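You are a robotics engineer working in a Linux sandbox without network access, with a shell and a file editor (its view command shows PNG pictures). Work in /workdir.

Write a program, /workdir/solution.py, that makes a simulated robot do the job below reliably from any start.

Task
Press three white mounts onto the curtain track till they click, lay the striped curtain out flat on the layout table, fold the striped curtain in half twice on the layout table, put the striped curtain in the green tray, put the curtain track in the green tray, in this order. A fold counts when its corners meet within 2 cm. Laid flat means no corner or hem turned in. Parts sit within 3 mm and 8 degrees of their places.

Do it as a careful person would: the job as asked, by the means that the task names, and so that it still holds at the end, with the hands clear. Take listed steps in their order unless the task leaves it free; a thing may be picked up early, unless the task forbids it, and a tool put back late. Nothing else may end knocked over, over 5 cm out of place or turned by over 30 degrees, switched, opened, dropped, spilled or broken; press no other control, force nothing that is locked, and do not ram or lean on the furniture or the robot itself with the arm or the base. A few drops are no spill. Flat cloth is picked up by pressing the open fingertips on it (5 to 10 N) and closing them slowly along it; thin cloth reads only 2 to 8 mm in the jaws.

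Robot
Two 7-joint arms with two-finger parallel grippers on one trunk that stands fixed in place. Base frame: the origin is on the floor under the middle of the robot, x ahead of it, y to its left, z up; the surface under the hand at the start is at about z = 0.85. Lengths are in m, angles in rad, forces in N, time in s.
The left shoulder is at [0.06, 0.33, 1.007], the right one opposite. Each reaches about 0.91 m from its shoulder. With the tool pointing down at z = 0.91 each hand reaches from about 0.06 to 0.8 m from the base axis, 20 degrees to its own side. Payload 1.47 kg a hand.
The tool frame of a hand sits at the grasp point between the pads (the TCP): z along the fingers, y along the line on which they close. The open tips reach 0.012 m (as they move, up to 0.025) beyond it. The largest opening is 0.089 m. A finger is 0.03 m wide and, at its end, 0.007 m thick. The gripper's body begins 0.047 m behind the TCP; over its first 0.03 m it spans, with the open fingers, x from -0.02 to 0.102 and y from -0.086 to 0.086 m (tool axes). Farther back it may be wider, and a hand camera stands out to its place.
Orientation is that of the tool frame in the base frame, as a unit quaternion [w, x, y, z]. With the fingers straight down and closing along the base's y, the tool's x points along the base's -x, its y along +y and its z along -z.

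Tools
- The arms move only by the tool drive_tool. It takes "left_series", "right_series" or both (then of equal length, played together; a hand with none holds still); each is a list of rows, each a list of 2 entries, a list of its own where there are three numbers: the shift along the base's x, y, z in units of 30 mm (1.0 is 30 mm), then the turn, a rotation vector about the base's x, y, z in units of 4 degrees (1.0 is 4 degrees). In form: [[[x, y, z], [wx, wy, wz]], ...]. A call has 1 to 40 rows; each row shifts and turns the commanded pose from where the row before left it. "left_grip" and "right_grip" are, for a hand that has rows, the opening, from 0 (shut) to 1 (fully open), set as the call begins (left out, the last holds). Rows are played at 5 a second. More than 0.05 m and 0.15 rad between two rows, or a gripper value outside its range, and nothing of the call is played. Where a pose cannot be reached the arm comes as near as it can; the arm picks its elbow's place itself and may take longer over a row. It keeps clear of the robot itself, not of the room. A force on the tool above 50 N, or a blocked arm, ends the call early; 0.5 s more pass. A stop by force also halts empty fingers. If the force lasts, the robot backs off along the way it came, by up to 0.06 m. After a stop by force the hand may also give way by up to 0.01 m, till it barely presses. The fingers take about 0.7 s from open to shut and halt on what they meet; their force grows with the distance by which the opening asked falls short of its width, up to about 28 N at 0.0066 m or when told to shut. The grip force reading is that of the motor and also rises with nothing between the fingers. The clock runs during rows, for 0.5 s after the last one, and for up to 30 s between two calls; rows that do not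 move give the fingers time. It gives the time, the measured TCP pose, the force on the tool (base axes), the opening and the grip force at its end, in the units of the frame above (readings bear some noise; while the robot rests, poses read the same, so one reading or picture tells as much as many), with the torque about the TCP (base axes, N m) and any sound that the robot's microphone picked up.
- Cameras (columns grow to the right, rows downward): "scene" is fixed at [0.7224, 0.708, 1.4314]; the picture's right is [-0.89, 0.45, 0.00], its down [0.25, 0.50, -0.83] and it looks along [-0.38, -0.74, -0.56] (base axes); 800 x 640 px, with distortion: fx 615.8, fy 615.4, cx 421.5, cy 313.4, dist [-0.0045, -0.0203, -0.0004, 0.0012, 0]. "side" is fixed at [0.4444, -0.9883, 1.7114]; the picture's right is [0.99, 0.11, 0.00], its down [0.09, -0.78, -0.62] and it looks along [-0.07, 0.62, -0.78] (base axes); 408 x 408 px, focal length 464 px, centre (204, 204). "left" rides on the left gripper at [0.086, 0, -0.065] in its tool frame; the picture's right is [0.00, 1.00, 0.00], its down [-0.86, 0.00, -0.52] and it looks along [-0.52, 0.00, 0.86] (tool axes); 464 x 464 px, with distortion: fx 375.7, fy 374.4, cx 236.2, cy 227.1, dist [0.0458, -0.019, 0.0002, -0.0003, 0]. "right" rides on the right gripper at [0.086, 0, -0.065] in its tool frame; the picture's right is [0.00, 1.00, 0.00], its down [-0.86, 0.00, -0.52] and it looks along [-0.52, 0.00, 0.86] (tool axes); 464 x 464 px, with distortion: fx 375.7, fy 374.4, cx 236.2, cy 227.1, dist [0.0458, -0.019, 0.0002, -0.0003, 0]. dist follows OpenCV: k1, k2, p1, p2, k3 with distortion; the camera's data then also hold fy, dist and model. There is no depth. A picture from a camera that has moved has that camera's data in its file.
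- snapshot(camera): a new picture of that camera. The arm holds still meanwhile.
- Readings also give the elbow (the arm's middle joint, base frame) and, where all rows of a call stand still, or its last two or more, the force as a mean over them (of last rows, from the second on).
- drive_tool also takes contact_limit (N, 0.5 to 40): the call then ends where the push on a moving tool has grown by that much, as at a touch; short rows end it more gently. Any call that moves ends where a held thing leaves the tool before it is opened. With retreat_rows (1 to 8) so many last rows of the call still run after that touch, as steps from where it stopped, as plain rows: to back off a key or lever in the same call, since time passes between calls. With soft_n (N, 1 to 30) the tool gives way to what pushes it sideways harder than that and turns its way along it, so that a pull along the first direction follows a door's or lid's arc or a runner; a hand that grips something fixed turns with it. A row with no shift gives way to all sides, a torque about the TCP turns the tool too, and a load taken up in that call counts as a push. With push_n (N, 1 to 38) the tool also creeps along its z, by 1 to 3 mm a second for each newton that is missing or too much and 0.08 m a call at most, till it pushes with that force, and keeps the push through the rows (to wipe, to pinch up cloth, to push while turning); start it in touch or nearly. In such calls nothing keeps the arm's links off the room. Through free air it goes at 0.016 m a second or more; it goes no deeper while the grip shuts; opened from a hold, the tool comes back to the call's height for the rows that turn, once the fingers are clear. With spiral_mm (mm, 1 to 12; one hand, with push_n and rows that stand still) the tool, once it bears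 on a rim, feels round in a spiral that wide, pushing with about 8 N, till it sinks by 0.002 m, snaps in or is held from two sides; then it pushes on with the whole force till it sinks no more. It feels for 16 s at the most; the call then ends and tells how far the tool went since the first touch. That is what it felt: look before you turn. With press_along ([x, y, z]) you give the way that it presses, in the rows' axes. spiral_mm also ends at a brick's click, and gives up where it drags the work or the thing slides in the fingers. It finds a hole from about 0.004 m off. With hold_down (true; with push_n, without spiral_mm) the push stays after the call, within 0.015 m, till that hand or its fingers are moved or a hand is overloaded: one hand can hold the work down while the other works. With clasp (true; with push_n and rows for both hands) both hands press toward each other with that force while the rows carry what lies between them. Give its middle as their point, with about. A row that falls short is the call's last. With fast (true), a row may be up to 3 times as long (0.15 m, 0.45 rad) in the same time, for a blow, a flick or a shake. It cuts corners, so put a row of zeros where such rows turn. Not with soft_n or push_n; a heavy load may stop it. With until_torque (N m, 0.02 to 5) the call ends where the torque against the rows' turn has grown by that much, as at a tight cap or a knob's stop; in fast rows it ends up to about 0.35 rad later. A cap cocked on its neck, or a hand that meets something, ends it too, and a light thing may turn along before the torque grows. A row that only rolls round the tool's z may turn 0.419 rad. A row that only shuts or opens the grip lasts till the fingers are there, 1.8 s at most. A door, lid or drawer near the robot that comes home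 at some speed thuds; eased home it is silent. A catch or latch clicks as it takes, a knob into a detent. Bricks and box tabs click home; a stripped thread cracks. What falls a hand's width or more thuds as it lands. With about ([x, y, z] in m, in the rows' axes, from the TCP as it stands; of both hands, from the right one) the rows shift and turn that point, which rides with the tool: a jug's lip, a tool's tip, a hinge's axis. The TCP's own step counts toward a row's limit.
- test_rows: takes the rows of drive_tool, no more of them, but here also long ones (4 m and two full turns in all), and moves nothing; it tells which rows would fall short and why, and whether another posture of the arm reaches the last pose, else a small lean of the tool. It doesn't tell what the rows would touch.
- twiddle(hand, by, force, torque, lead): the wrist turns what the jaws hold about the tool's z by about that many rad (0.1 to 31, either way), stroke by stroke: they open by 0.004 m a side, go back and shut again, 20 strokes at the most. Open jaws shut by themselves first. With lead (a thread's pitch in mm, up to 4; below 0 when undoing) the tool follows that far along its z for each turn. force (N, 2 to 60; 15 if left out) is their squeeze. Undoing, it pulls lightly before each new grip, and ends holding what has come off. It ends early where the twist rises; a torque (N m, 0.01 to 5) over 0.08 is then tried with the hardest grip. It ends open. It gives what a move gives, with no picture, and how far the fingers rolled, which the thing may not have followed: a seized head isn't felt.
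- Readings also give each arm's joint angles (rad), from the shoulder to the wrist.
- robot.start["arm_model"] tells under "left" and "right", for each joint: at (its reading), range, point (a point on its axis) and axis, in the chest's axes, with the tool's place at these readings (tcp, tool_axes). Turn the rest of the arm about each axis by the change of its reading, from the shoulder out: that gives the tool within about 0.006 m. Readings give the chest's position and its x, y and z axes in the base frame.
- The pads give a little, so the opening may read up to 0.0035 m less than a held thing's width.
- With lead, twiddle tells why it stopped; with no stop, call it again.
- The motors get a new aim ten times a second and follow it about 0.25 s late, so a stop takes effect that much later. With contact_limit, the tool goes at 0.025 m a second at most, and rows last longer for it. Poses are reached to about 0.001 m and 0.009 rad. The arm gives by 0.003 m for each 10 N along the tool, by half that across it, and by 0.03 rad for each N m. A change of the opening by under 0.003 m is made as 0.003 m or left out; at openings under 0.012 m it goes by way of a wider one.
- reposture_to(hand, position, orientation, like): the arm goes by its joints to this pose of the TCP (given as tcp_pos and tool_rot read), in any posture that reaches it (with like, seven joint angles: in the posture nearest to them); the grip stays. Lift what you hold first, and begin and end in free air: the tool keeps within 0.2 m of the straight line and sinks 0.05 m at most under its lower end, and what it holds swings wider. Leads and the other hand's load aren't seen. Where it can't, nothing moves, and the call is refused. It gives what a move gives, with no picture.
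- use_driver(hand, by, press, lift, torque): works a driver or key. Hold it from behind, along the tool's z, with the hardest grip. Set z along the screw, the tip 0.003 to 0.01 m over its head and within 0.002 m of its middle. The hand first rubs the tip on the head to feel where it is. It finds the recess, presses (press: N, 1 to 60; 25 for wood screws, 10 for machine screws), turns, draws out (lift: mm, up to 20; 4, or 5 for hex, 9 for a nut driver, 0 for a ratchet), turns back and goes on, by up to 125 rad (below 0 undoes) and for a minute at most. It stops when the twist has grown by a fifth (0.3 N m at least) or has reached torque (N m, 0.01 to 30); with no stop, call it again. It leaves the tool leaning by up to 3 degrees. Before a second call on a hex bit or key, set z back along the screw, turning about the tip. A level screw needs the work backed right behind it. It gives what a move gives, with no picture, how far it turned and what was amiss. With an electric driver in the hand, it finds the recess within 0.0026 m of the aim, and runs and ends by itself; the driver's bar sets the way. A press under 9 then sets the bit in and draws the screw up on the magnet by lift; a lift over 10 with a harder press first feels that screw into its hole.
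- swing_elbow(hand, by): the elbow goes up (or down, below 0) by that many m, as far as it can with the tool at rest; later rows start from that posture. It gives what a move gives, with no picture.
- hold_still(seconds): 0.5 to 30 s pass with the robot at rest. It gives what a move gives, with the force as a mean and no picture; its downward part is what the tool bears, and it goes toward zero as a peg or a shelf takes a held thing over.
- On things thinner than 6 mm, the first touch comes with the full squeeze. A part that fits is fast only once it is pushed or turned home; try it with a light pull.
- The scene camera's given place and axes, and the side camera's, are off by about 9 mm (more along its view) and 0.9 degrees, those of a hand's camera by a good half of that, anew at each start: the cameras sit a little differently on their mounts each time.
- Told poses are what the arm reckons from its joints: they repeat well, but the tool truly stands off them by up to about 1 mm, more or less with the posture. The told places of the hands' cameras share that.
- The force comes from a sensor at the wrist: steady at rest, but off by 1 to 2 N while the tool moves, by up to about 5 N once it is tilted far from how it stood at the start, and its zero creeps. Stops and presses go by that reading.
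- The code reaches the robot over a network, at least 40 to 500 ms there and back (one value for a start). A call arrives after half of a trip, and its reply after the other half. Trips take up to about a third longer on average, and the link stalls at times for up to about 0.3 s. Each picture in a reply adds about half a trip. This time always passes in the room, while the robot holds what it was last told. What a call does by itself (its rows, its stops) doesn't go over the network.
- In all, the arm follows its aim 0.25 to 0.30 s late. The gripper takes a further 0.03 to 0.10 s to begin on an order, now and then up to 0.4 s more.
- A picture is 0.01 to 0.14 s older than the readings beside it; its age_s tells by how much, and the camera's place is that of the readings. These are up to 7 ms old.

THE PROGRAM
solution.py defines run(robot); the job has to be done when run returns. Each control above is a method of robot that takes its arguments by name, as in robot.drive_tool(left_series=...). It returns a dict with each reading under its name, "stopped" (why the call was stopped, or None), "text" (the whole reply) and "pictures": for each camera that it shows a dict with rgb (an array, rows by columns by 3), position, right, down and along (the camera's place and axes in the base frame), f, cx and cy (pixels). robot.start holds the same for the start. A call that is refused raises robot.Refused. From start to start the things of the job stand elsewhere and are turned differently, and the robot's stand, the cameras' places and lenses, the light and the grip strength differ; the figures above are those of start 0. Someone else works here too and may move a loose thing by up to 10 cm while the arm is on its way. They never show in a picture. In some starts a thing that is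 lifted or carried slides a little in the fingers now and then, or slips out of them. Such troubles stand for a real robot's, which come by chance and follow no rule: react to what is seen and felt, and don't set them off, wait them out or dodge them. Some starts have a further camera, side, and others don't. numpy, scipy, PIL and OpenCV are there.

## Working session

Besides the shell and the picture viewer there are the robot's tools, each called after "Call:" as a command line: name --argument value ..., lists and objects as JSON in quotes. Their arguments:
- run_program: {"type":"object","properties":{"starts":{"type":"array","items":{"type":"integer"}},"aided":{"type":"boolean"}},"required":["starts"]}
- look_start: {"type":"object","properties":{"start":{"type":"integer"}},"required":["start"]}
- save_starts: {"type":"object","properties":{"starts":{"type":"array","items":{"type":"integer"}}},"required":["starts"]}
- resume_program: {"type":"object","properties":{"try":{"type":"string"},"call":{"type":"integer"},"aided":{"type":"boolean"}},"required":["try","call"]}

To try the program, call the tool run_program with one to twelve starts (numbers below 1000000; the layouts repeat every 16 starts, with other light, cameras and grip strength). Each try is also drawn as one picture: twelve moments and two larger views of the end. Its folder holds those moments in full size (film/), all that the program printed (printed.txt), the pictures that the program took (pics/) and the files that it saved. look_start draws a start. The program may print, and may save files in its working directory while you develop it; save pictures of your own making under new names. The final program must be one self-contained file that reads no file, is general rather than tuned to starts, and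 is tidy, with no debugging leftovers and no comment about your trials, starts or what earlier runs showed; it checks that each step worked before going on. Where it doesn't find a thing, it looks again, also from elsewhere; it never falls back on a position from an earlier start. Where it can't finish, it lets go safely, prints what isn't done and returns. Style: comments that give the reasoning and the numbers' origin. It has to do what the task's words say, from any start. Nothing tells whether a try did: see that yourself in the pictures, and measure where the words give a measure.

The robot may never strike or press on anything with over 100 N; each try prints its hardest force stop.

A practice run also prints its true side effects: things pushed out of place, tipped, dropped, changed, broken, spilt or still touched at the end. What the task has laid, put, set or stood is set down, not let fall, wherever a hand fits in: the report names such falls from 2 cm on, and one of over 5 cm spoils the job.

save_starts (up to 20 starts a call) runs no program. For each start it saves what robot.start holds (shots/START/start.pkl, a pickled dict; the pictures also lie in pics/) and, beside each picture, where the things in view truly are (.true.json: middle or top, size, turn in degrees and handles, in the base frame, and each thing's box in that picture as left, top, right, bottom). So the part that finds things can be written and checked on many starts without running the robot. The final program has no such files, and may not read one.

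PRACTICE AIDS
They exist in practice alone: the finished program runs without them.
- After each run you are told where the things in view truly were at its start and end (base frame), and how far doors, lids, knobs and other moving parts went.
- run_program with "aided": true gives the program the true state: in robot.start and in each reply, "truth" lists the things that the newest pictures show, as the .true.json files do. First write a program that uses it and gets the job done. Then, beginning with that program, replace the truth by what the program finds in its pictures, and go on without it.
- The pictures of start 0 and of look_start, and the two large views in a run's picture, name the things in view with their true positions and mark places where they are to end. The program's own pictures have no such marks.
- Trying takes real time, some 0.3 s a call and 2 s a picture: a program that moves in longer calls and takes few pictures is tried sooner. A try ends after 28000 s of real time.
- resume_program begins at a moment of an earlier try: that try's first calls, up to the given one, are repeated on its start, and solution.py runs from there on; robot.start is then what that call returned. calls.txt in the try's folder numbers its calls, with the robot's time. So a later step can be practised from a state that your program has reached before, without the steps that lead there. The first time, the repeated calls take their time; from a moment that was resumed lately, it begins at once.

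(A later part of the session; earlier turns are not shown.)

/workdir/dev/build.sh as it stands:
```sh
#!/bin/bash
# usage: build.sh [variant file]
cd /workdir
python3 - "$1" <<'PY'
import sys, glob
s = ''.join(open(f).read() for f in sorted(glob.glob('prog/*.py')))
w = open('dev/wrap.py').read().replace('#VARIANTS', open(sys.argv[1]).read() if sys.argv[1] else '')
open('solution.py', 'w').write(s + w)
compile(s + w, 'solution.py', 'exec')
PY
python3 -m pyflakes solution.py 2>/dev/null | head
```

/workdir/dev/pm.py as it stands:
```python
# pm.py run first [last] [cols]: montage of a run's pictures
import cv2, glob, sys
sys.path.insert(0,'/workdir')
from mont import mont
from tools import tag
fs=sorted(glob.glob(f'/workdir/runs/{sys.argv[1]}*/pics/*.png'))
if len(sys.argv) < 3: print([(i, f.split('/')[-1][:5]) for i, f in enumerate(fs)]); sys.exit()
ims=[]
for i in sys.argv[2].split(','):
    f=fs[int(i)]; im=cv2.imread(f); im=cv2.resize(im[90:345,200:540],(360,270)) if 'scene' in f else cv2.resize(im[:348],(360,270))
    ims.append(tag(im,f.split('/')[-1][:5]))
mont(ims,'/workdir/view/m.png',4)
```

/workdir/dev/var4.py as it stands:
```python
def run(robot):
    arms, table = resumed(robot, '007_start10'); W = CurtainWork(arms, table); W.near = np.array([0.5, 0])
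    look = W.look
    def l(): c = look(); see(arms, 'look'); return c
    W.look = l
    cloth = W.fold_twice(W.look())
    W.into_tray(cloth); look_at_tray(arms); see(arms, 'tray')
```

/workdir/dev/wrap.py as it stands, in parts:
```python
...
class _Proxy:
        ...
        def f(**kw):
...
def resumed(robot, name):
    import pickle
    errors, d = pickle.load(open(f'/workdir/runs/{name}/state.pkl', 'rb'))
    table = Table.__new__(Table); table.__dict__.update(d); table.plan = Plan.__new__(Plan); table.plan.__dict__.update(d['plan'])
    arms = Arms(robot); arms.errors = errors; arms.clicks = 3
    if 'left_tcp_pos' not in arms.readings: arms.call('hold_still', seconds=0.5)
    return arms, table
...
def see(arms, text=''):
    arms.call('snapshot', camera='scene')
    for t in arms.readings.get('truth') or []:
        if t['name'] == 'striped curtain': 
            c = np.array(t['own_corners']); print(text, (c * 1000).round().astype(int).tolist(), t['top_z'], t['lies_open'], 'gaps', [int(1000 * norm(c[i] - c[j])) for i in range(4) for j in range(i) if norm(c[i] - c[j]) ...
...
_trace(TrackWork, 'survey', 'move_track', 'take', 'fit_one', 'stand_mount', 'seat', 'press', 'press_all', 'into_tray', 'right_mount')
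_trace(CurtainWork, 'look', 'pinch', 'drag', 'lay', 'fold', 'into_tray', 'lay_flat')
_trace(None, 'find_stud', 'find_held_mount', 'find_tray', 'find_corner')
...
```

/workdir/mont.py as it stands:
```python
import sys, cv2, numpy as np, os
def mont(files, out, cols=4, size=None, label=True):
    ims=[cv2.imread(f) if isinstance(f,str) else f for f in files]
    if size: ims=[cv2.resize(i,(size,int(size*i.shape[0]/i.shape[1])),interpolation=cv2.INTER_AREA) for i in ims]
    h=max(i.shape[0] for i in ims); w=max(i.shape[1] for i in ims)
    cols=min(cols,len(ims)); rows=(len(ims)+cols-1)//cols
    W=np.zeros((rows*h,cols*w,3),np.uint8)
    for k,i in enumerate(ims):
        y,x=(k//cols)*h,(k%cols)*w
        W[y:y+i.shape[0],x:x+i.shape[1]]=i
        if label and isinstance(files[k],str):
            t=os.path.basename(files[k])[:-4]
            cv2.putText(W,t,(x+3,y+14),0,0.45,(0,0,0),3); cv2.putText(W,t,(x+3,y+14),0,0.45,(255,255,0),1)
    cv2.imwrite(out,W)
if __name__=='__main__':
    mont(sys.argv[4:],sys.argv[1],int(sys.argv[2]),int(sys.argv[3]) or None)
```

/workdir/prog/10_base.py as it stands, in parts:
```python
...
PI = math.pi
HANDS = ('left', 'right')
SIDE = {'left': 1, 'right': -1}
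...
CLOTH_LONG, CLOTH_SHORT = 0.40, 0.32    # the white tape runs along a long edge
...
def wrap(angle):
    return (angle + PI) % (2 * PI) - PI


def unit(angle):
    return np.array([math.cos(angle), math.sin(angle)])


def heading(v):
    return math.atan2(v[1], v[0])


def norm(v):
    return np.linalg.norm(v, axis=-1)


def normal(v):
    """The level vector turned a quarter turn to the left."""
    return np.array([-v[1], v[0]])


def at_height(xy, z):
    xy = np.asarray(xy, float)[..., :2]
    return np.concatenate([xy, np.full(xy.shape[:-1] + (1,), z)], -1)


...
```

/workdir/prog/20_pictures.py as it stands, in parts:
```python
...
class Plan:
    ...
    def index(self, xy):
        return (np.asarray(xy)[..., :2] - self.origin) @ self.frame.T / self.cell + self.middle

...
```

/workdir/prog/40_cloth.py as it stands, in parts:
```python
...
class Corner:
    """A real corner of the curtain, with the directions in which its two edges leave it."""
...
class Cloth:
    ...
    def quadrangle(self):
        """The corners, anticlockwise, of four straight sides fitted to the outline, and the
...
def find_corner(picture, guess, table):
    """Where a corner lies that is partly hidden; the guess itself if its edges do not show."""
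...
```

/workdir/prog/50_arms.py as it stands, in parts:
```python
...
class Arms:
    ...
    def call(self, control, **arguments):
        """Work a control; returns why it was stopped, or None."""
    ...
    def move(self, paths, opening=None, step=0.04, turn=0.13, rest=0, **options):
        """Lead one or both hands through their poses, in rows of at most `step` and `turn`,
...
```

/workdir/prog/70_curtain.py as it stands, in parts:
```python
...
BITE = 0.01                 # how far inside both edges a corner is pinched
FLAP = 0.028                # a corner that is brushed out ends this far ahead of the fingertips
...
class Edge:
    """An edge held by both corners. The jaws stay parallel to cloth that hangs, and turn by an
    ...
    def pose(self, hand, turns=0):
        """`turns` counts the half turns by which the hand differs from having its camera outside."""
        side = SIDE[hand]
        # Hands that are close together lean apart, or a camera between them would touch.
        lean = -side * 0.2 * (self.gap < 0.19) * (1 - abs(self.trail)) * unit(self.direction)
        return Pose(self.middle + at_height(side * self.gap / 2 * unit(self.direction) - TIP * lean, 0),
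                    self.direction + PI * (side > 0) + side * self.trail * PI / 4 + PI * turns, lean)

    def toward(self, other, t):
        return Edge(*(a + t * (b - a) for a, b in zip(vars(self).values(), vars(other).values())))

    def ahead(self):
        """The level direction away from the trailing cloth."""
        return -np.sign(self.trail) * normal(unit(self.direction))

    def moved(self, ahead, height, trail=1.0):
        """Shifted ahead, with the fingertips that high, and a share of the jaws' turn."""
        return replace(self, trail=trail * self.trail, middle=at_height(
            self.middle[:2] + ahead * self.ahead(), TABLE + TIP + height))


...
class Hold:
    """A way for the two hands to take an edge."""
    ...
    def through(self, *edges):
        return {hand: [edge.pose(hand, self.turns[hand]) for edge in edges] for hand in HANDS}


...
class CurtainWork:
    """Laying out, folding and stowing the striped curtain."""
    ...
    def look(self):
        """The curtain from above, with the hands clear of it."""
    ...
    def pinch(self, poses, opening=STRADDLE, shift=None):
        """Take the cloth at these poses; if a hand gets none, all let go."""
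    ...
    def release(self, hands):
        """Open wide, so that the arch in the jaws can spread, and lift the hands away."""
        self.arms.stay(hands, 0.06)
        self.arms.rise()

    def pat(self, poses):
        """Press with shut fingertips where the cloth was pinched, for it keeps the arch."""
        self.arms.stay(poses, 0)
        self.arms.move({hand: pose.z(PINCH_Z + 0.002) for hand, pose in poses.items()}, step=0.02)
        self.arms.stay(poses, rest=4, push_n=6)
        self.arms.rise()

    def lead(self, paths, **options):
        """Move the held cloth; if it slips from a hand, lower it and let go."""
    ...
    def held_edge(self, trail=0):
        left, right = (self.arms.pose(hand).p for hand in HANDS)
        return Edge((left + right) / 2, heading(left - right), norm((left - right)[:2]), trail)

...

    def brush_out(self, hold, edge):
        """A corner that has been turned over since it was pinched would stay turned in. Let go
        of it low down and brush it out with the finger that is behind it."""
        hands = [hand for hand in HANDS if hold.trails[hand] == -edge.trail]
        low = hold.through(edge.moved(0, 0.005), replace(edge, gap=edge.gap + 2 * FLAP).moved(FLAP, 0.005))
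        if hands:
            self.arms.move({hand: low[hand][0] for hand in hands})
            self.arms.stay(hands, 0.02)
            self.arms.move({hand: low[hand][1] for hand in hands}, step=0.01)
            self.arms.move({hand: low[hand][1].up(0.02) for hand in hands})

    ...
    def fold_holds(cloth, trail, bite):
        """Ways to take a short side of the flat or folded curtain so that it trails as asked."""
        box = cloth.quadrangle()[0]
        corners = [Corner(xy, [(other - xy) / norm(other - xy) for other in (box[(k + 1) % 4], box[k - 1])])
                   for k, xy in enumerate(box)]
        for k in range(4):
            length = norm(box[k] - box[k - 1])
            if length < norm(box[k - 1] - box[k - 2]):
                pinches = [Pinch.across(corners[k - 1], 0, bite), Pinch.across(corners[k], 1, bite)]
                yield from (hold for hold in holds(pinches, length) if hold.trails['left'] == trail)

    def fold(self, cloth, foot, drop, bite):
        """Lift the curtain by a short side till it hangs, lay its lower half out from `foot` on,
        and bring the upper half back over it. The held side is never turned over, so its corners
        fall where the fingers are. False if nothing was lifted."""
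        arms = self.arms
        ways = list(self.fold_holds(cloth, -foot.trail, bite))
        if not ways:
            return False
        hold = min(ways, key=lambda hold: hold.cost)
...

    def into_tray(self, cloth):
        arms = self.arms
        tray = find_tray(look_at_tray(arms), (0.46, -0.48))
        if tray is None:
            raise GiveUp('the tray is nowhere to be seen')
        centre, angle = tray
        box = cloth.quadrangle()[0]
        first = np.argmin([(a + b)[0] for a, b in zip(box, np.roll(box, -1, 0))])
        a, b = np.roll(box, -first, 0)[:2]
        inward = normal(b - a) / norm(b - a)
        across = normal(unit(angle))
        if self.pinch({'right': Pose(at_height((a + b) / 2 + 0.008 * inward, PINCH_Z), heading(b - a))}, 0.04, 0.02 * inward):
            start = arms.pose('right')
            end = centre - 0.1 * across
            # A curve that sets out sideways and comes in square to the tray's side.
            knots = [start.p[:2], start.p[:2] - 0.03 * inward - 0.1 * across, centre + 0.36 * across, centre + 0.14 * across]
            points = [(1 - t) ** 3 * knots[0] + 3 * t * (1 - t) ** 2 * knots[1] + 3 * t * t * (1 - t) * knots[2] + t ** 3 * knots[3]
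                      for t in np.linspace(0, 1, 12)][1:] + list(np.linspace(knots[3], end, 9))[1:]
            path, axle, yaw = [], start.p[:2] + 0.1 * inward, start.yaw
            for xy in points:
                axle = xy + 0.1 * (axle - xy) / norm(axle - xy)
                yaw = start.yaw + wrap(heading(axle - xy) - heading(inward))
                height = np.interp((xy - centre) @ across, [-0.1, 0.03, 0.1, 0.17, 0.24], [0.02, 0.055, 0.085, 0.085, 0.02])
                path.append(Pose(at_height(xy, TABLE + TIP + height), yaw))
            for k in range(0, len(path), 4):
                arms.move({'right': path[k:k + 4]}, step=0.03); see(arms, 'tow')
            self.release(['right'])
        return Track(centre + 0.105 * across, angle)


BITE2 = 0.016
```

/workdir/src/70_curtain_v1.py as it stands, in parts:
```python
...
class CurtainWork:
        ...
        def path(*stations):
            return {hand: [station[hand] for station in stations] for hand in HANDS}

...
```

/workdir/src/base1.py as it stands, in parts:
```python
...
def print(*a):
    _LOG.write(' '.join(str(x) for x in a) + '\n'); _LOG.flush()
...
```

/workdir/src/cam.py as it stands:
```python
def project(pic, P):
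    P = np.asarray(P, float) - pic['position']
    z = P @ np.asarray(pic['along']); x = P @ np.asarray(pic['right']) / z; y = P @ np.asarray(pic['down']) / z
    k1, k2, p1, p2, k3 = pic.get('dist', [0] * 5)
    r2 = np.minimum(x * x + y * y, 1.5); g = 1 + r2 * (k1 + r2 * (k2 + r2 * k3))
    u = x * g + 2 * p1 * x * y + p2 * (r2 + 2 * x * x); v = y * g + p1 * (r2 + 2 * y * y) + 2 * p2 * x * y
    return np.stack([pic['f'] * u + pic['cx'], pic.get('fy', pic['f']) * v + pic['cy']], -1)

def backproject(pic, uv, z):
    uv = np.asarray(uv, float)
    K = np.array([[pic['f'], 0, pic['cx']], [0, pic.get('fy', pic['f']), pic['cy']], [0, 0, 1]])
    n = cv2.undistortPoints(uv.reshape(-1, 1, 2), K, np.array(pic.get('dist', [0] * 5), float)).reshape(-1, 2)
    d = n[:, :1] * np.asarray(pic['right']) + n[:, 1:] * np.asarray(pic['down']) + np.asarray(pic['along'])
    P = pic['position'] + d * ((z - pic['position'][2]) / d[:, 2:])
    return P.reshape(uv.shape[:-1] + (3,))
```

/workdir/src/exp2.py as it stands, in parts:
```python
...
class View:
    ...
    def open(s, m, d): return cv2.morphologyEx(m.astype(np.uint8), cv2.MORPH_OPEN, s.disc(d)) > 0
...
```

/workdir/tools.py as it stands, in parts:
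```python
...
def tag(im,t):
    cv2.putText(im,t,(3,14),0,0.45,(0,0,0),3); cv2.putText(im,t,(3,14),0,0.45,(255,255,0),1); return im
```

Call:
resume_program --try "027_start10" --call 166 --aided true

```text
start 10: the program ran to its end; ended at 301 s after 48 calls; force stops 0; side effects: none; picture: runs/033_start10/film.png
truly, at the start (base frame, m): curtain track middle [0.658, -0.145, 0.86], turned -166.0 degrees; track mount middle [0.698, 0.057, 0.861], turned -150.0 degrees; track mount middle [0.616, 0.248, 0.861], turned 143.0 degrees; track mount middle [0.574, -0.012, 0.861], turned -86.0 degrees; striped curtain middle [0.457, 0.256, 0.868], its own corners [[0.441, 0.374, 0.851], [0.349, 0.249, 0.851], [0.572, 0.192, 0.851], [0.522, 0.348, 0.851]], 26% lying open; layout table top [0.54, -0.1, 0.85], turned -90.0 degrees; green tray top [0.485, -0.48, 0.854], turned -90.0 degrees
truly, at the end (base frame, m): curtain track middle [0.74, -0.405, 0.86], turned -90.0 degrees; track mount middle [0.739, -0.29, 0.873], turned -120.0 degrees; track mount middle [0.74, -0.52, 0.873], turned 159.0 degrees; track mount middle [0.74, -0.405, 0.873], turned 64.0 degrees; striped curtain middle [0.473, -0.525, 0.858], its own corners [[0.548, -0.427, 0.855], [0.588, -0.49, 0.864], [0.551, -0.425, 0.86], [0.543, -0.434, 0.862]], 27% lying open; layout table top [0.54, -0.1, 0.85], turned -90.0 degrees; green tray top [0.485, -0.487, 0.854], turned -90.0 degrees; van curtain middle [0.48, 0.649, 0.851], its own corners [[0.317, 0.859, 0.851], [0.317, 0.455, 0.851], [0.635, 0.447, 0.851], [0.634, 0.849, 0.851]], 100% lying open; kit tray middle [0.485, -0.487, 0.867], turned -90.0 degrees
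look [[476, -91, 851], [406, -126, 859], [480, -94, 857], [471, -87, 857]] 0.88 0.28 gaps [78, 7, 80, 8, 75, 11]
tow [[523, -61, 851], [490, -132, 858], [527, -59, 857], [516, -60, 858]] 0.888 0.26 gaps [78, 7, 81, 9, 76, 11]
tow [[500, -40, 851], [545, -105, 859], [500, -36, 857], [496, -47, 858]] 0.896 0.25 gaps [79, 7, 82, 10, 75, 11]
tow [[543, -243, 851], [584, -304, 854], [544, -241, 857], [538, -251, 860]] 0.957 0.21 gaps [73, 6, 74, 13, 70, 12]
tow [[552, -344, 860], [590, -407, 864], [558, -344, 870], [547, -351, 865]] 0.915 0.24 gaps [73, 11, 70, 9, 70, 13]
tow [[548, -421, 855], [588, -484, 864], [553, -420, 861], [543, -429, 863]] 0.894 0.25 gaps [75, 7, 73, 12, 71, 13]
tray [[548, -427, 855], [588, -490, 864], [551, -425, 860], [543, -434, 862]] 0.884 0.27 gaps [75, 6, 74, 11, 71, 12]
```

```bash
cd /workdir; python3 dev/ls.py 033_start10 6 19 -a -c | cut -c1-200 | grep -v "fast: True"; python3 dev/pm.py 033 2,3,4,5
```

```text
 [6 drive l2 r2 {push_n: 7} t=243] | l [.5644 -.0793 .8743] F[.7 -.5 2.5] w.0516 gf0.0 | r [.4042 -.1339 .8742] F[-.5 -.5 3.4] w.052 gf0.2
    T curtain [[.285 .159 .853] [.283 .153 .854] [.403 -.151 .854] [.397 -.15 .855]] top .866 open .5
 [7 drive l1 r1 {push_n: 7 g: .44 g: .44} t=245] | l [.5621 -.0759 .8758] F[-.4 -1.5 4.6] w.0387 gf0.1 | r [.4034 -.128 .8759] F[1.6 .9 4.6] w.0396 gf1.6
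    T curtain [[.286 .157 .854] [.284 .151 .854] [.405 -.148 .854] [.398 -.146 .854]] top .867 open .5
 [8 drive l1 r1 {push_n: 7 g: .29 g: .29} t=246] | l [.5589 -.0736 .8766] F[-4.6 -2.1 8.3] w.0248 gf2.5 | r [.4034 -.1234 .8768] F[4.3 -.7 6.1] w.0256 gf0.5
    T curtain [[.286 .158 .854] [.284 .151 .854] [.41 -.138 .854] [.402 -.133 .856]] top .876 open .49
 [9 drive l1 r1 {push_n: 7 g: .15 g: .15} t=248] | l [.5573 -.0687 .8767] F[-3.5 -2.7 6.5] w.0116 gf1.2 | r [.4024 -.1183 .8772] F[5.6 -.4 7.0] w.0133 gf1.1
    T curtain [[.287 .158 .854] [.286 .152 .854] [.411 -.128 .859] [.405 -.121 .854]] top .876 open .48
 [10 drive l1 r1 {push_n: 7 g: .0 g: .0} t=249] | l [.5542 -.0648 .8763] F[-6.0 -3.1 6.9] w.0029 gf8.9 | r [.4009 -.1134 .8767] F[6.4 .4 6.0] w.0023 gf28.0
    T curtain [[.287 .158 .854] [.286 .152 .854] [.412 -.118 .859] [.406 -.115 .856]] top .877 open .47
 [11 drive l3 r3 {} t=250] | l [.5528 -.0643 .8791] F[-6.0 -2.3 .4] w.0023 gf7.6 | r [.3994 -.1127 .8817] F[6.2 1.8 -.5] w.0023 gf27.4
    T curtain [[.287 .158 .854] [.286 .152 .854] [.411 -.118 .864] [.404 -.115 .861]] top .88 open .47
 [12 drive l22 r22 {} t=255] | l [.4956 .0878 1.2063] F[.4 -2.3 .0] w.0023 gf7.6 | r [.4869 -.0852 1.2029] F[-.2 2.0 .2] w.0023 gf28.0
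    T curtain [[.485 -.087 .872] [.48 -.117 .906] [.487 -.067 1.188] [.487 -.073 1.184]] top 1.209 open .07
 [13 drive l13 r13 {} t=258] | l [.2645 .0833 .9842] F[.3 .3 .1] w.0023 gf7.1 | r [.2648 -.0838 .9846] F[-.2 -.1 .2] w.0023 gf27.7
    T curtain [[.474 -.092 .851] [.404 -.125 .859] [.265 -.066 .97] [.265 -.073 .966]] top .987 open .32
 [14 drive l7 r7 {} t=260] | l [.3903 .0839 .9746] F[.3 .1 .0] w.0023 gf7.0 | r [.3909 -.0832 .9746] F[-.2 -.1 .0] w.0023 gf27.9
    T curtain [[.474 -.092 .851] [.404 -.125 .859] [.39 -.065 .96] [.39 -.071 .956]] top .978 open .26
 [15 snaps {camera: left} t=260]
15 < find_corner [.4644 .0806]
 [16 snaps {camera: right} t=260]
16 < find_corner [ .47 -.0941]
 [17 drive l8 r8 {} t=263] | l [.4489 .0698 .8888] F[.1 .1 .1] w.0023 gf7.1 | r [.4525 -.0842 .8902] F[-.1 -.4 .5] w.0023 gf27.9
    T curtain [[.476 -.091 .851] [.406 -.125 .859] [.461 -.073 .872] [.457 -.079 .869]] top .89 open .26
 [18 drive l1 r1 {g: .67 g: .67} t=264] | l [.4488 .0698 .889] F[.2 .0 -.1] w.0601 gf0.0 | r [.4524 -.085 .8892] F[.1 -.1 .0] w.0595 gf0.0
    T curtain [[.476 -.091 .851] [.406 -.126 .859] [.48 -.094 .857] [.471 -.087 .857]] top .88 open .28
 [19 drive l2 r2 {} t=265]
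19 < fold True
```

```bash
cd /workdir; cat > dev/var7.py <<'E'
def run(robot):
    arms, table = resumed(robot, '007_start10'); W = CurtainWork(arms, table)
    see(arms, 'hang'); arms.call('snapshot', camera='side')
    e = W.held_edge(-1); hold = Hold(0, 0, {}, {'left': 0, 'right': round((arms.pose('right').yaw - PI / 2) / PI)}, {})
    foot = Edge(np.array([0.47, 0, 0]), PI / 2, 0.16, -1); drop = CLOTH_SHORT
    for a, h in ((0, drop - 0.025), (0.05, drop - 0.04), (0.35 * drop, 0.66 * drop)):
        arms.move(hold.through(foot.moved(a, h, 0)), step=0.03); see(arms, 'lay'); arms.call('snapshot', camera='side')
E
dev/build.sh dev/var7.py
```

```text
(no output)
```

Call:
resume_program --try "033_start10" --call 178 --aided true

```text
start 10: the program ran to its end; ended at 260 s after 11 calls; force stops 0; side effects: kit curtain is still touched; picture: runs/034_start10/film.png
truly, at the start (base frame, m): curtain track middle [0.658, -0.145, 0.86], turned -166.0 degrees; track mount middle [0.698, 0.057, 0.861], turned -150.0 degrees; track mount middle [0.616, 0.248, 0.861], turned 143.0 degrees; track mount middle [0.574, -0.012, 0.861], turned -86.0 degrees; striped curtain middle [0.457, 0.256, 0.868], its own corners [[0.441, 0.374, 0.851], [0.349, 0.249, 0.851], [0.572, 0.192, 0.851], [0.522, 0.348, 0.851]], 26% lying open; layout table top [0.54, -0.1, 0.85], turned -90.0 degrees; green tray top [0.485, -0.48, 0.854], turned -90.0 degrees
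truly, at the end (base frame, m): curtain track middle [0.74, -0.405, 0.86], turned -90.0 degrees; track mount middle [0.739, -0.29, 0.873], turned -120.0 degrees; track mount middle [0.74, -0.52, 0.873], turned 159.0 degrees; track mount middle [0.74, -0.405, 0.873], turned 64.0 degrees; striped curtain middle [0.372, -0.006, 0.942], its own corners [[0.467, -0.097, 0.851], [0.404, -0.123, 0.863], [0.358, -0.066, 1.072], [0.358, -0.073, 1.067]], 19% lying open; layout table top [0.54, -0.1, 0.85], turned -90.0 degrees; green tray top [0.485, -0.48, 0.854], turned -90.0 degrees
hang [[486, -87, 872], [481, -117, 906], [487, -67, 1188], [487, -73, 1184]] 1.209 0.07 gaps [45, 7]
lay [[475, -90, 853], [455, -123, 873], [470, -67, 1156], [470, -74, 1151]] 1.173 0.08 gaps [43, 8]
lay [[466, -96, 851], [430, -121, 860], [420, -66, 1141], [420, -73, 1136]] 1.159 0.1 gaps [44, 8]
lay [[467, -97, 851], [404, -123, 863], [357, -66, 1071], [358, -73, 1067]] 1.089 0.19 gaps [69, 8]
```

```bash
cd /workdir; python3 - <<'E'
import cv2, glob, sys
sys.path.insert(0,'/workdir')
from mont import mont
from tools import tag
fs=sorted(glob.glob('/workdir/runs/034*/pics/*.png')); print([f.split('/')[-1] for f in fs])
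ims=[tag(f_[0][60:400,270:570].copy(),f_[1][-13:-4]) for f_ in [(cv2.imread(f),f) for f in fs if 'scene' in f]]
ims+=[tag(cv2.resize(cv2.imread(f)[40:210,130:280],(300,340),interpolation=cv2.INTER_CUBIC),f[-13:-4]) for f in fs if 'side' in f]
mont(ims,'/workdir/view/m.png',4)
E
```

```text
['215_scene.png', '216_side.png', '218_scene.png', '219_side.png', '221_scene.png', '222_side.png', '224_scene.png', '225_side.png']
```

View /workdir/view/m.png

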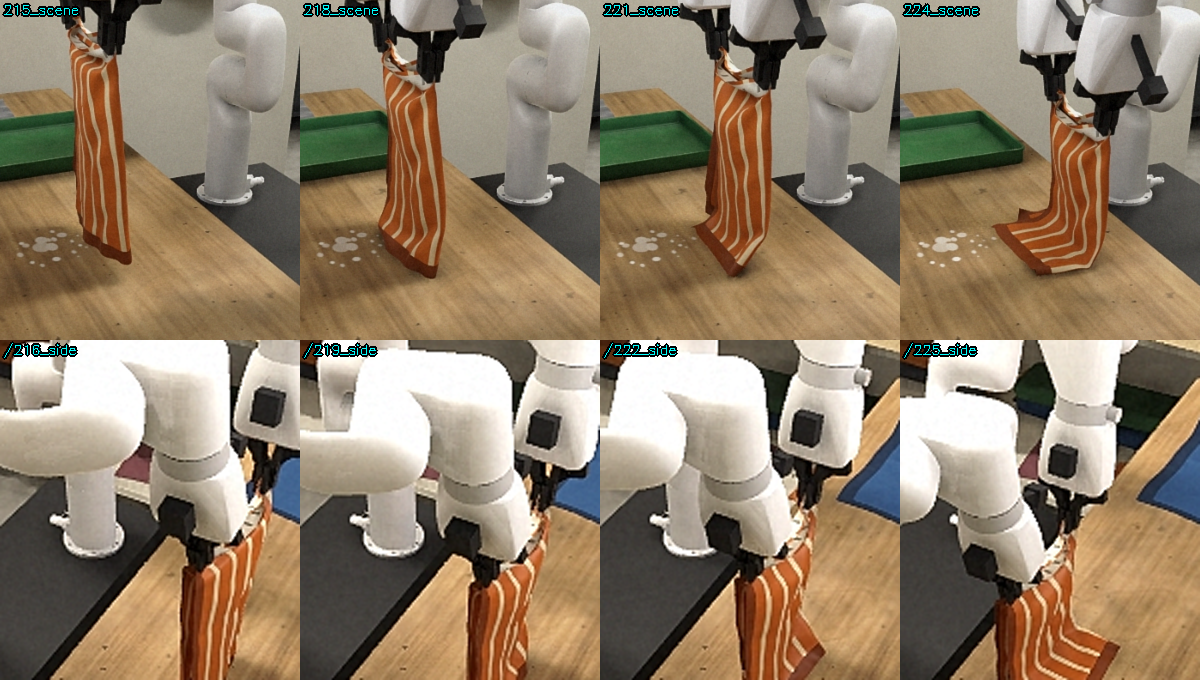

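```bash
cd /workdir; python3 - <<'E'
s=open('/workdir/prog/70_curtain.py').read()
i=s.index("    def fold(self, cloth, foot"); j=s.index("    def into_tray")
s=s[:i]+'''    def lower_edge(self, foot, hold):
        """Hover 8 cm short of the edge that lies at about `foot`, and see where its corners are."""
        if not self.lead(hold.through(foot.moved(-0.08, 0.1, 0)), rest=1):
            return None
        corners = {}
        for hand in HANDS:
            inward = -SIDE[hand] * unit(foot.direction)
            guess = Corner(foot.pose(hand).p[:2] - 0.015 * inward, [-foot.ahead(), inward])
            corners[hand] = find_corner(self.arms.look(hand), guess, self.table)
        return replace(foot, middle=at_height(sum(corners.values()) / 2, 0),
                       direction=heading(corners['left'] - corners['right']))

    def first_fold(self, cloth):
        """Lift the curtain by its near side till it hangs, lay its lower half out, and bring the
        upper half back over it. The held side is never turned over, so its corners fall where
        the fingers are. It is laid askew, so that both hands have room for the second fold."""
        ways = list(self.fold_holds(cloth, -1, BITE))
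        if not ways:
            return
        hold, drop = min(ways, key=lambda hold: hold.cost), CLOTH_LONG
        if not self.pinch(hold.poses):
            return
        start = self.held_edge(-1).moved(-0.02, 0.06)
        foot = Edge(np.array([self.table.edge + 0.118, -0.06, 0]), PI / 2 + 0.6, start.gap - 0.002, -1)
        self.near = foot.moved(-drop / 4, 0).middle[:2]
        up = [start.toward(foot.moved(0.02, drop + 0.005, 0), t) for t in np.linspace(0, 1, 5)]
        # A little more than half is laid, so that the way back peels it up under tension.
        out = [foot.moved(-0.35 * drop, 0.66 * drop, 0), foot.moved(-0.62 * drop, 0.33 * drop, 0)]
        if self.lead(hold.through(*up), rest=4) and self.lead(hold.through(*out)):
            end = self.lower_edge(foot, hold)
            if end and self.lead(hold.through(end.moved(-BITE - 0.01, 0.04),
                                              replace(end, gap=end.gap - 0.004).moved(-BITE, 0.014))):
                self.release(HANDS)
                self.pat({hand: self.arms.pose(hand) for hand in HANDS})

    def second_fold(self, cloth):
        """Fold the right half over the left. Two layers would part if they hung."""
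        ways = list(self.fold_holds(cloth, 1, BITE2))
        if not ways:
            return
        hold, drop = min(ways, key=lambda hold: hold.cost), CLOTH_SHORT
        inward = normal(hold.poses['left'].p - hold.poses['right'].p)
        if not self.pinch(hold.poses, 0.052, 0.02 * inward / norm(inward)):
            return
        start = self.held_edge(1)
        start.gap -= 0.004
        foot = replace(start.moved(0.036 - drop, 0), trail=-1)
        self.near = foot.moved(-drop / 4, 0).middle[:2]
        # The arc is 0.35 of the length high: at a half, the lower part would be lifted too.
        if self.lead(hold.through(start.moved(-0.015, 0.045), start.moved(-0.06, 0.095, 0.5), start.moved(-0.13, 0.112, 0))):
            end = self.lower_edge(foot, hold)
            if end and self.lead(hold.through(end.moved(-0.05, 0.06, 0.6), end.moved(-0.034, 0.02))):
                see(self.arms, 'held')
                self.brush_out(hold, end.moved(-0.034, 0.02), 0.011)
                self.release(HANDS)

    def fold_twice(self, cloth):
        self.first_fold(cloth)
        self.second_fold(self.look())
        return self.look()

'''+s[j:]
s=s.replace("def brush_out(self, hold, edge):","def brush_out(self, hold, edge, height=0.005):").replace("edge.moved(0, 0.005), replace(edge, gap=edge.gap + 2 * FLAP).moved(FLAP, 0.005))","edge.moved(0, height), replace(edge, gap=edge.gap + 2 * FLAP).moved(FLAP, height))")
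s=s.replace("lean = -side * 0.2 * (self.gap < 0.19) * (1 - abs(self.trail))","lean = -side * 0.2 * (self.gap < 0.19) * (1 - self.trail ** 2)")
i=s.index("        box = cloth.quadrangle()[0]\n        first ="); j=s.index("        inward = normal(b - a)")
s=s[:i]+'''        box = cloth.quadrangle()[0]
        first = np.argmin([(a + b)[1] for a, b in zip(box, np.roll(box, -1, 0))])
        a, b = np.roll(box, -first, 0)[:2]
'''+s[j:]
s=s.replace("start.p[:2] - 0.03 * inward - 0.1 * across, centre + 0.36 * across,","start.p[:2] - 0.05 * inward, centre + 0.26 * across,")
open('/workdir/prog/70_curtain.py','w').write(s)
s=open('/workdir/dev/wrap.py').read()
s=s.replace("'lay', 'fold', ","'lay', 'first_fold', 'second_fold', ")
open('/workdir/dev/wrap.py','w').write(s)
E
dev/build.sh dev/var4.py
```

```text
(no output)
```

Call:
resume_program --try "007_start10" --call 142 --aided true

```text
start 10: the program ran to its end; ended at 303 s after 75 calls; force stops 0; side effects: none; picture: runs/035_start10/film.png
truly, at the start (base frame, m): curtain track middle [0.658, -0.145, 0.86], turned -166.0 degrees; track mount middle [0.698, 0.057, 0.861], turned -150.0 degrees; track mount middle [0.616, 0.248, 0.861], turned 143.0 degrees; track mount middle [0.574, -0.012, 0.861], turned -86.0 degrees; striped curtain middle [0.457, 0.256, 0.868], its own corners [[0.441, 0.374, 0.851], [0.349, 0.249, 0.851], [0.572, 0.192, 0.851], [0.522, 0.348, 0.851]], 26% lying open; layout table top [0.54, -0.1, 0.85], turned -90.0 degrees; green tray top [0.485, -0.48, 0.854], turned -90.0 degrees
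truly, at the end (base frame, m): curtain track middle [0.74, -0.405, 0.86], turned -90.0 degrees; track mount middle [0.739, -0.29, 0.873], turned -120.0 degrees; track mount middle [0.74, -0.52, 0.873], turned 159.0 degrees; track mount middle [0.74, -0.405, 0.873], turned 64.0 degrees; striped curtain middle [0.491, -0.523, 0.858], its own corners [[0.386, -0.452, 0.857], [0.383, -0.46, 0.856], [0.392, -0.432, 0.865], [0.415, -0.465, 0.863]], 26% lying open; layout table top [0.54, -0.1, 0.85], turned -90.0 degrees; green tray top [0.485, -0.487, 0.854], turned -90.0 degrees; van curtain middle [0.48, 0.649, 0.851], its own corners [[0.317, 0.859, 0.851], [0.317, 0.455, 0.851], [0.635, 0.447, 0.851], [0.634, 0.849, 0.851]], 100% lying open; kit tray middle [0.485, -0.487, 0.867], turned -90.0 degrees
look [[691, 159, 851], [285, 147, 851], [283, -179, 853], [686, -165, 851]] 0.863 0.96 gaps []
look [[252, 71, 854], [251, 64, 854], [432, -203, 852], [439, -200, 852]] 0.865 0.5 gaps [7, 7]
held [[256, 72, 854], [254, 65, 855], [285, 48, 888], [287, 62, 869]] 0.892 0.25 gaps [7, 50, 48, 35, 35, 23]
look [[258, 67, 852], [257, 60, 854], [249, 87, 861], [284, 83, 859]] 0.872 0.27 gaps [7, 23, 29, 31, 35, 35]
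tow [[306, 6, 852], [303, 0, 853], [301, 29, 861], [336, 13, 859]] 0.897 0.24 gaps [6, 25, 30, 31, 35, 38]
tow [[357, -119, 852], [353, -125, 853], [357, -96, 861], [387, -119, 859]] 0.897 0.24 gaps [7, 24, 30, 30, 35, 37]
tow [[389, -273, 853], [384, -280, 854], [395, -252, 861], [419, -281, 859]] 0.958 0.2 gaps [8, 23, 30, 31, 35, 37]
tow [[386, -368, 857], [383, -377, 856], [390, -349, 865], [415, -381, 863]] 0.919 0.23 gaps [9, 21, 30, 32, 32, 40]
tow [[387, -445, 857], [384, -454, 856], [392, -426, 865], [416, -459, 863]] 0.901 0.24 gaps [9, 21, 30, 32, 33, 40]
tray [[386, -452, 857], [383, -460, 856], [392, -432, 865], [415, -465, 863]] 0.879 0.26 gaps [8, 22, 30, 32, 33, 40]
```

```bash
cd /workdir; python3 dev/ls.py 035_start10 24 48 -a -c | cut -c1-200 | grep -v "fast: True"; python3 dev/pm.py 035 5,7,8,9,10,11,17,18
```

```text
 [24 snaps {camera: scene} t=235]
24 > second_fold
24 > pinch {left: [ .5833 -.089  .879 ] yaw=4.5209  right: [ .4392 -.1852 .879 ] yaw=-3.3334 } .052
 [26 drive l2 r2 {} t=240] | l [.5833 -.0884 .9443] F[.3 .1 -.2] w.0516 gf0.0 | r [.4395 -.1849 .9455] F[-.1 -.5 .0] w.052 gf0.2
 [27 drive l3 r3 {} t=242] | l [.5831 -.0891 .8795] F[.5 -.1 -.4] w.0516 gf0.0 | r [.4396 -.1857 .8787] F[-.3 -.1 .1] w.052 gf0.1
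 [28 drive l2 r2 {push_n: 7} t=243] | l [.5834 -.0891 .8745] F[.3 .1 1.1] w.052 gf0.2 | r [.4393 -.185 .8745] F[-.4 -.8 2.2] w.052 gf0.2
    T curtain [[.252 .071 .854] [.251 .064 .853] [.432 -.203 .856] [.439 -.199 .855]] top .865 open .5
 [29 drive l1 r1 {push_n: 7 g: .44 g: .44} t=244] | l [.58 -.0861 .8759] F[-.5 -1.7 3.0] w.0393 gf0.9 | r [.4378 -.1798 .8759] F[2.1 1.3 4.8] w.0396 gf1.8
    T curtain [[.255 .071 .854] [.254 .064 .854] [.431 -.197 .856] [.44 -.197 .858]] top .867 open .5
 [30 drive l1 r1 {push_n: 7 g: .29 g: .29} t=246] | l [.5761 -.0845 .8767] F[-2.8 -2.8 7.3] w.0244 gf1.6 | r [.4369 -.1761 .877] F[3.9 .9 7.1] w.0256 gf1.1
    T curtain [[.255 .071 .854] [.254 .064 .854] [.431 -.186 .856] [.44 -.188 .858]] top .874 open .49
 [31 drive l1 r1 {push_n: 7 g: .15 g: .15} t=246] | l [.5729 -.0814 .8767] F[-2.5 -3.4 6.4] w.0123 gf1.2 | r [.4341 -.1718 .8771] F[4.4 .8 6.3] w.0127 gf1.0
    T curtain [[.256 .071 .854] [.255 .064 .854] [.431 -.176 .869] [.438 -.176 .85]] top .874 open .48
 [32 drive l1 r1 {push_n: 7 g: .0 g: .0} t=248] | l [.5687 -.0785 .8763] F[-5.7 -4.5 7.2] w.002 gf27.7 | r [.4321 -.1663 .8769] F[6.0 2.5 5.2] w.0032 gf8.3
    T curtain [[.256 .072 .854] [.254 .065 .854] [.427 -.165 .87] [.439 -.168 .851]] top .872 open .47
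 [33 drive l3 r3 {} t=249] | l [.5676 -.0772 .8787] F[-5.8 -4.0 .4] w.002 gf28.3 | r [.4308 -.1665 .8818] F[5.8 3.2 .0] w.0029 gf7.4
    T curtain [[.256 .072 .854] [.254 .065 .854] [.426 -.166 .875] [.438 -.168 .856]] top .877 open .47
 [34 drive l10 r10 {} t=252] | l [.5024 .0372 .9871] F[-1.3 -.7 -.1] w.002 gf27.8 | r [.3544 -.061 .9847] F[1.5 .3 .0] w.0023 gf7.1
    T curtain [[.256 .072 .854] [.254 .065 .854] [.351 -.063 .977] [.365 -.054 .96]] top .985 open .29
 [35 drive l4 r4 {} t=253] | l [.4605 .0965 .9757] F[.5 -.1 -.1] w.002 gf28.4 | r [.3165 .0018 .9754] F[-.1 -.3 .1] w.0023 gf5.5
    T curtain [[.256 .072 .854] [.254 .065 .854] [.313 .0 .967] [.327 .009 .951]] top .973 open .25
 [36 snaps {camera: left} t=253]
36 < find_corner [.4166 .183 ]
 [37 snaps {camera: right} t=253]
37 < find_corner [.2485 .068 ]
 [38 drive l7 r7 {} t=255] | l [.4166 .1413 .8955] F[-.4 -.3 -.3] w.002 gf27.8 | r [.2863 .0533 .896] F[.3 .2 .4] w.0023 gf6.6
    T curtain [[.256 .072 .854] [.254 .065 .855] [.285 .048 .888] [.287 .062 .869]] top .892 open .25
 [39 snaps {camera: scene} t=255]
 [40 drive l1 r1 {} t=256] | l [.4176 .143 .8868] F[-.9 -.9 .9] w.002 gf27.9 | r [.2868 .0523 .8859] F[1.1 .5 1.1] w.0023 gf7.4
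    T curtain [[.258 .069 .855] [.256 .062 .855] [.285 .047 .879] [.288 .061 .86]] top .883 open .25
 [41 drive l1 r1 {g: .22 g: .22} t=257] | l [.4183 .143 .8857] F[.3 .1 .1] w.02 gf0.1 | r [.2863 .0518 .885] F[-.3 -.5 .2] w.0196 gf0.1
    T curtain [[.258 .068 .855] [.256 .061 .855] [.288 .049 .882] [.297 .062 .859]] top .882 open .25
 [42 drive l5 r5 {} t=259] | l [.4241 .1818 .8863] F[-.1 .1 -.2] w.02 gf0.0 | r [.2471 .0593 .8862] F[-.3 -.4 -.1] w.0196 gf0.1
    T curtain [[.258 .067 .852] [.257 .06 .854] [.249 .087 .861] [.284 .083 .859]] top .873 open .27
 [43 drive l1 r1 {} t=260] | l [.4256 .1815 .9061] F[.5 .0 -.2] w.02 gf0.0 | r [.2479 .06 .9061] F[.4 -.1 .0] w.0196 gf0.0
 [44 drive l1 r1 {g: .67 g: .67} t=261] | l [.4256 .1814 .9063] F[.2 .1 -.2] w.0601 gf0.1 | r [.2478 .0601 .9064] F[-.1 -.6 .0] w.0595 gf0.1
 [45 drive l2 r2 {} t=262]
 [47 snaps {camera: left} t=264]
47 < cloth flaw inf rag .012 box [[.348 -.066] [.506 .062] [.43 .179] [.243 .082]] corners []
 [48 snaps {camera: scene} t=264]
48 > into_tray
```

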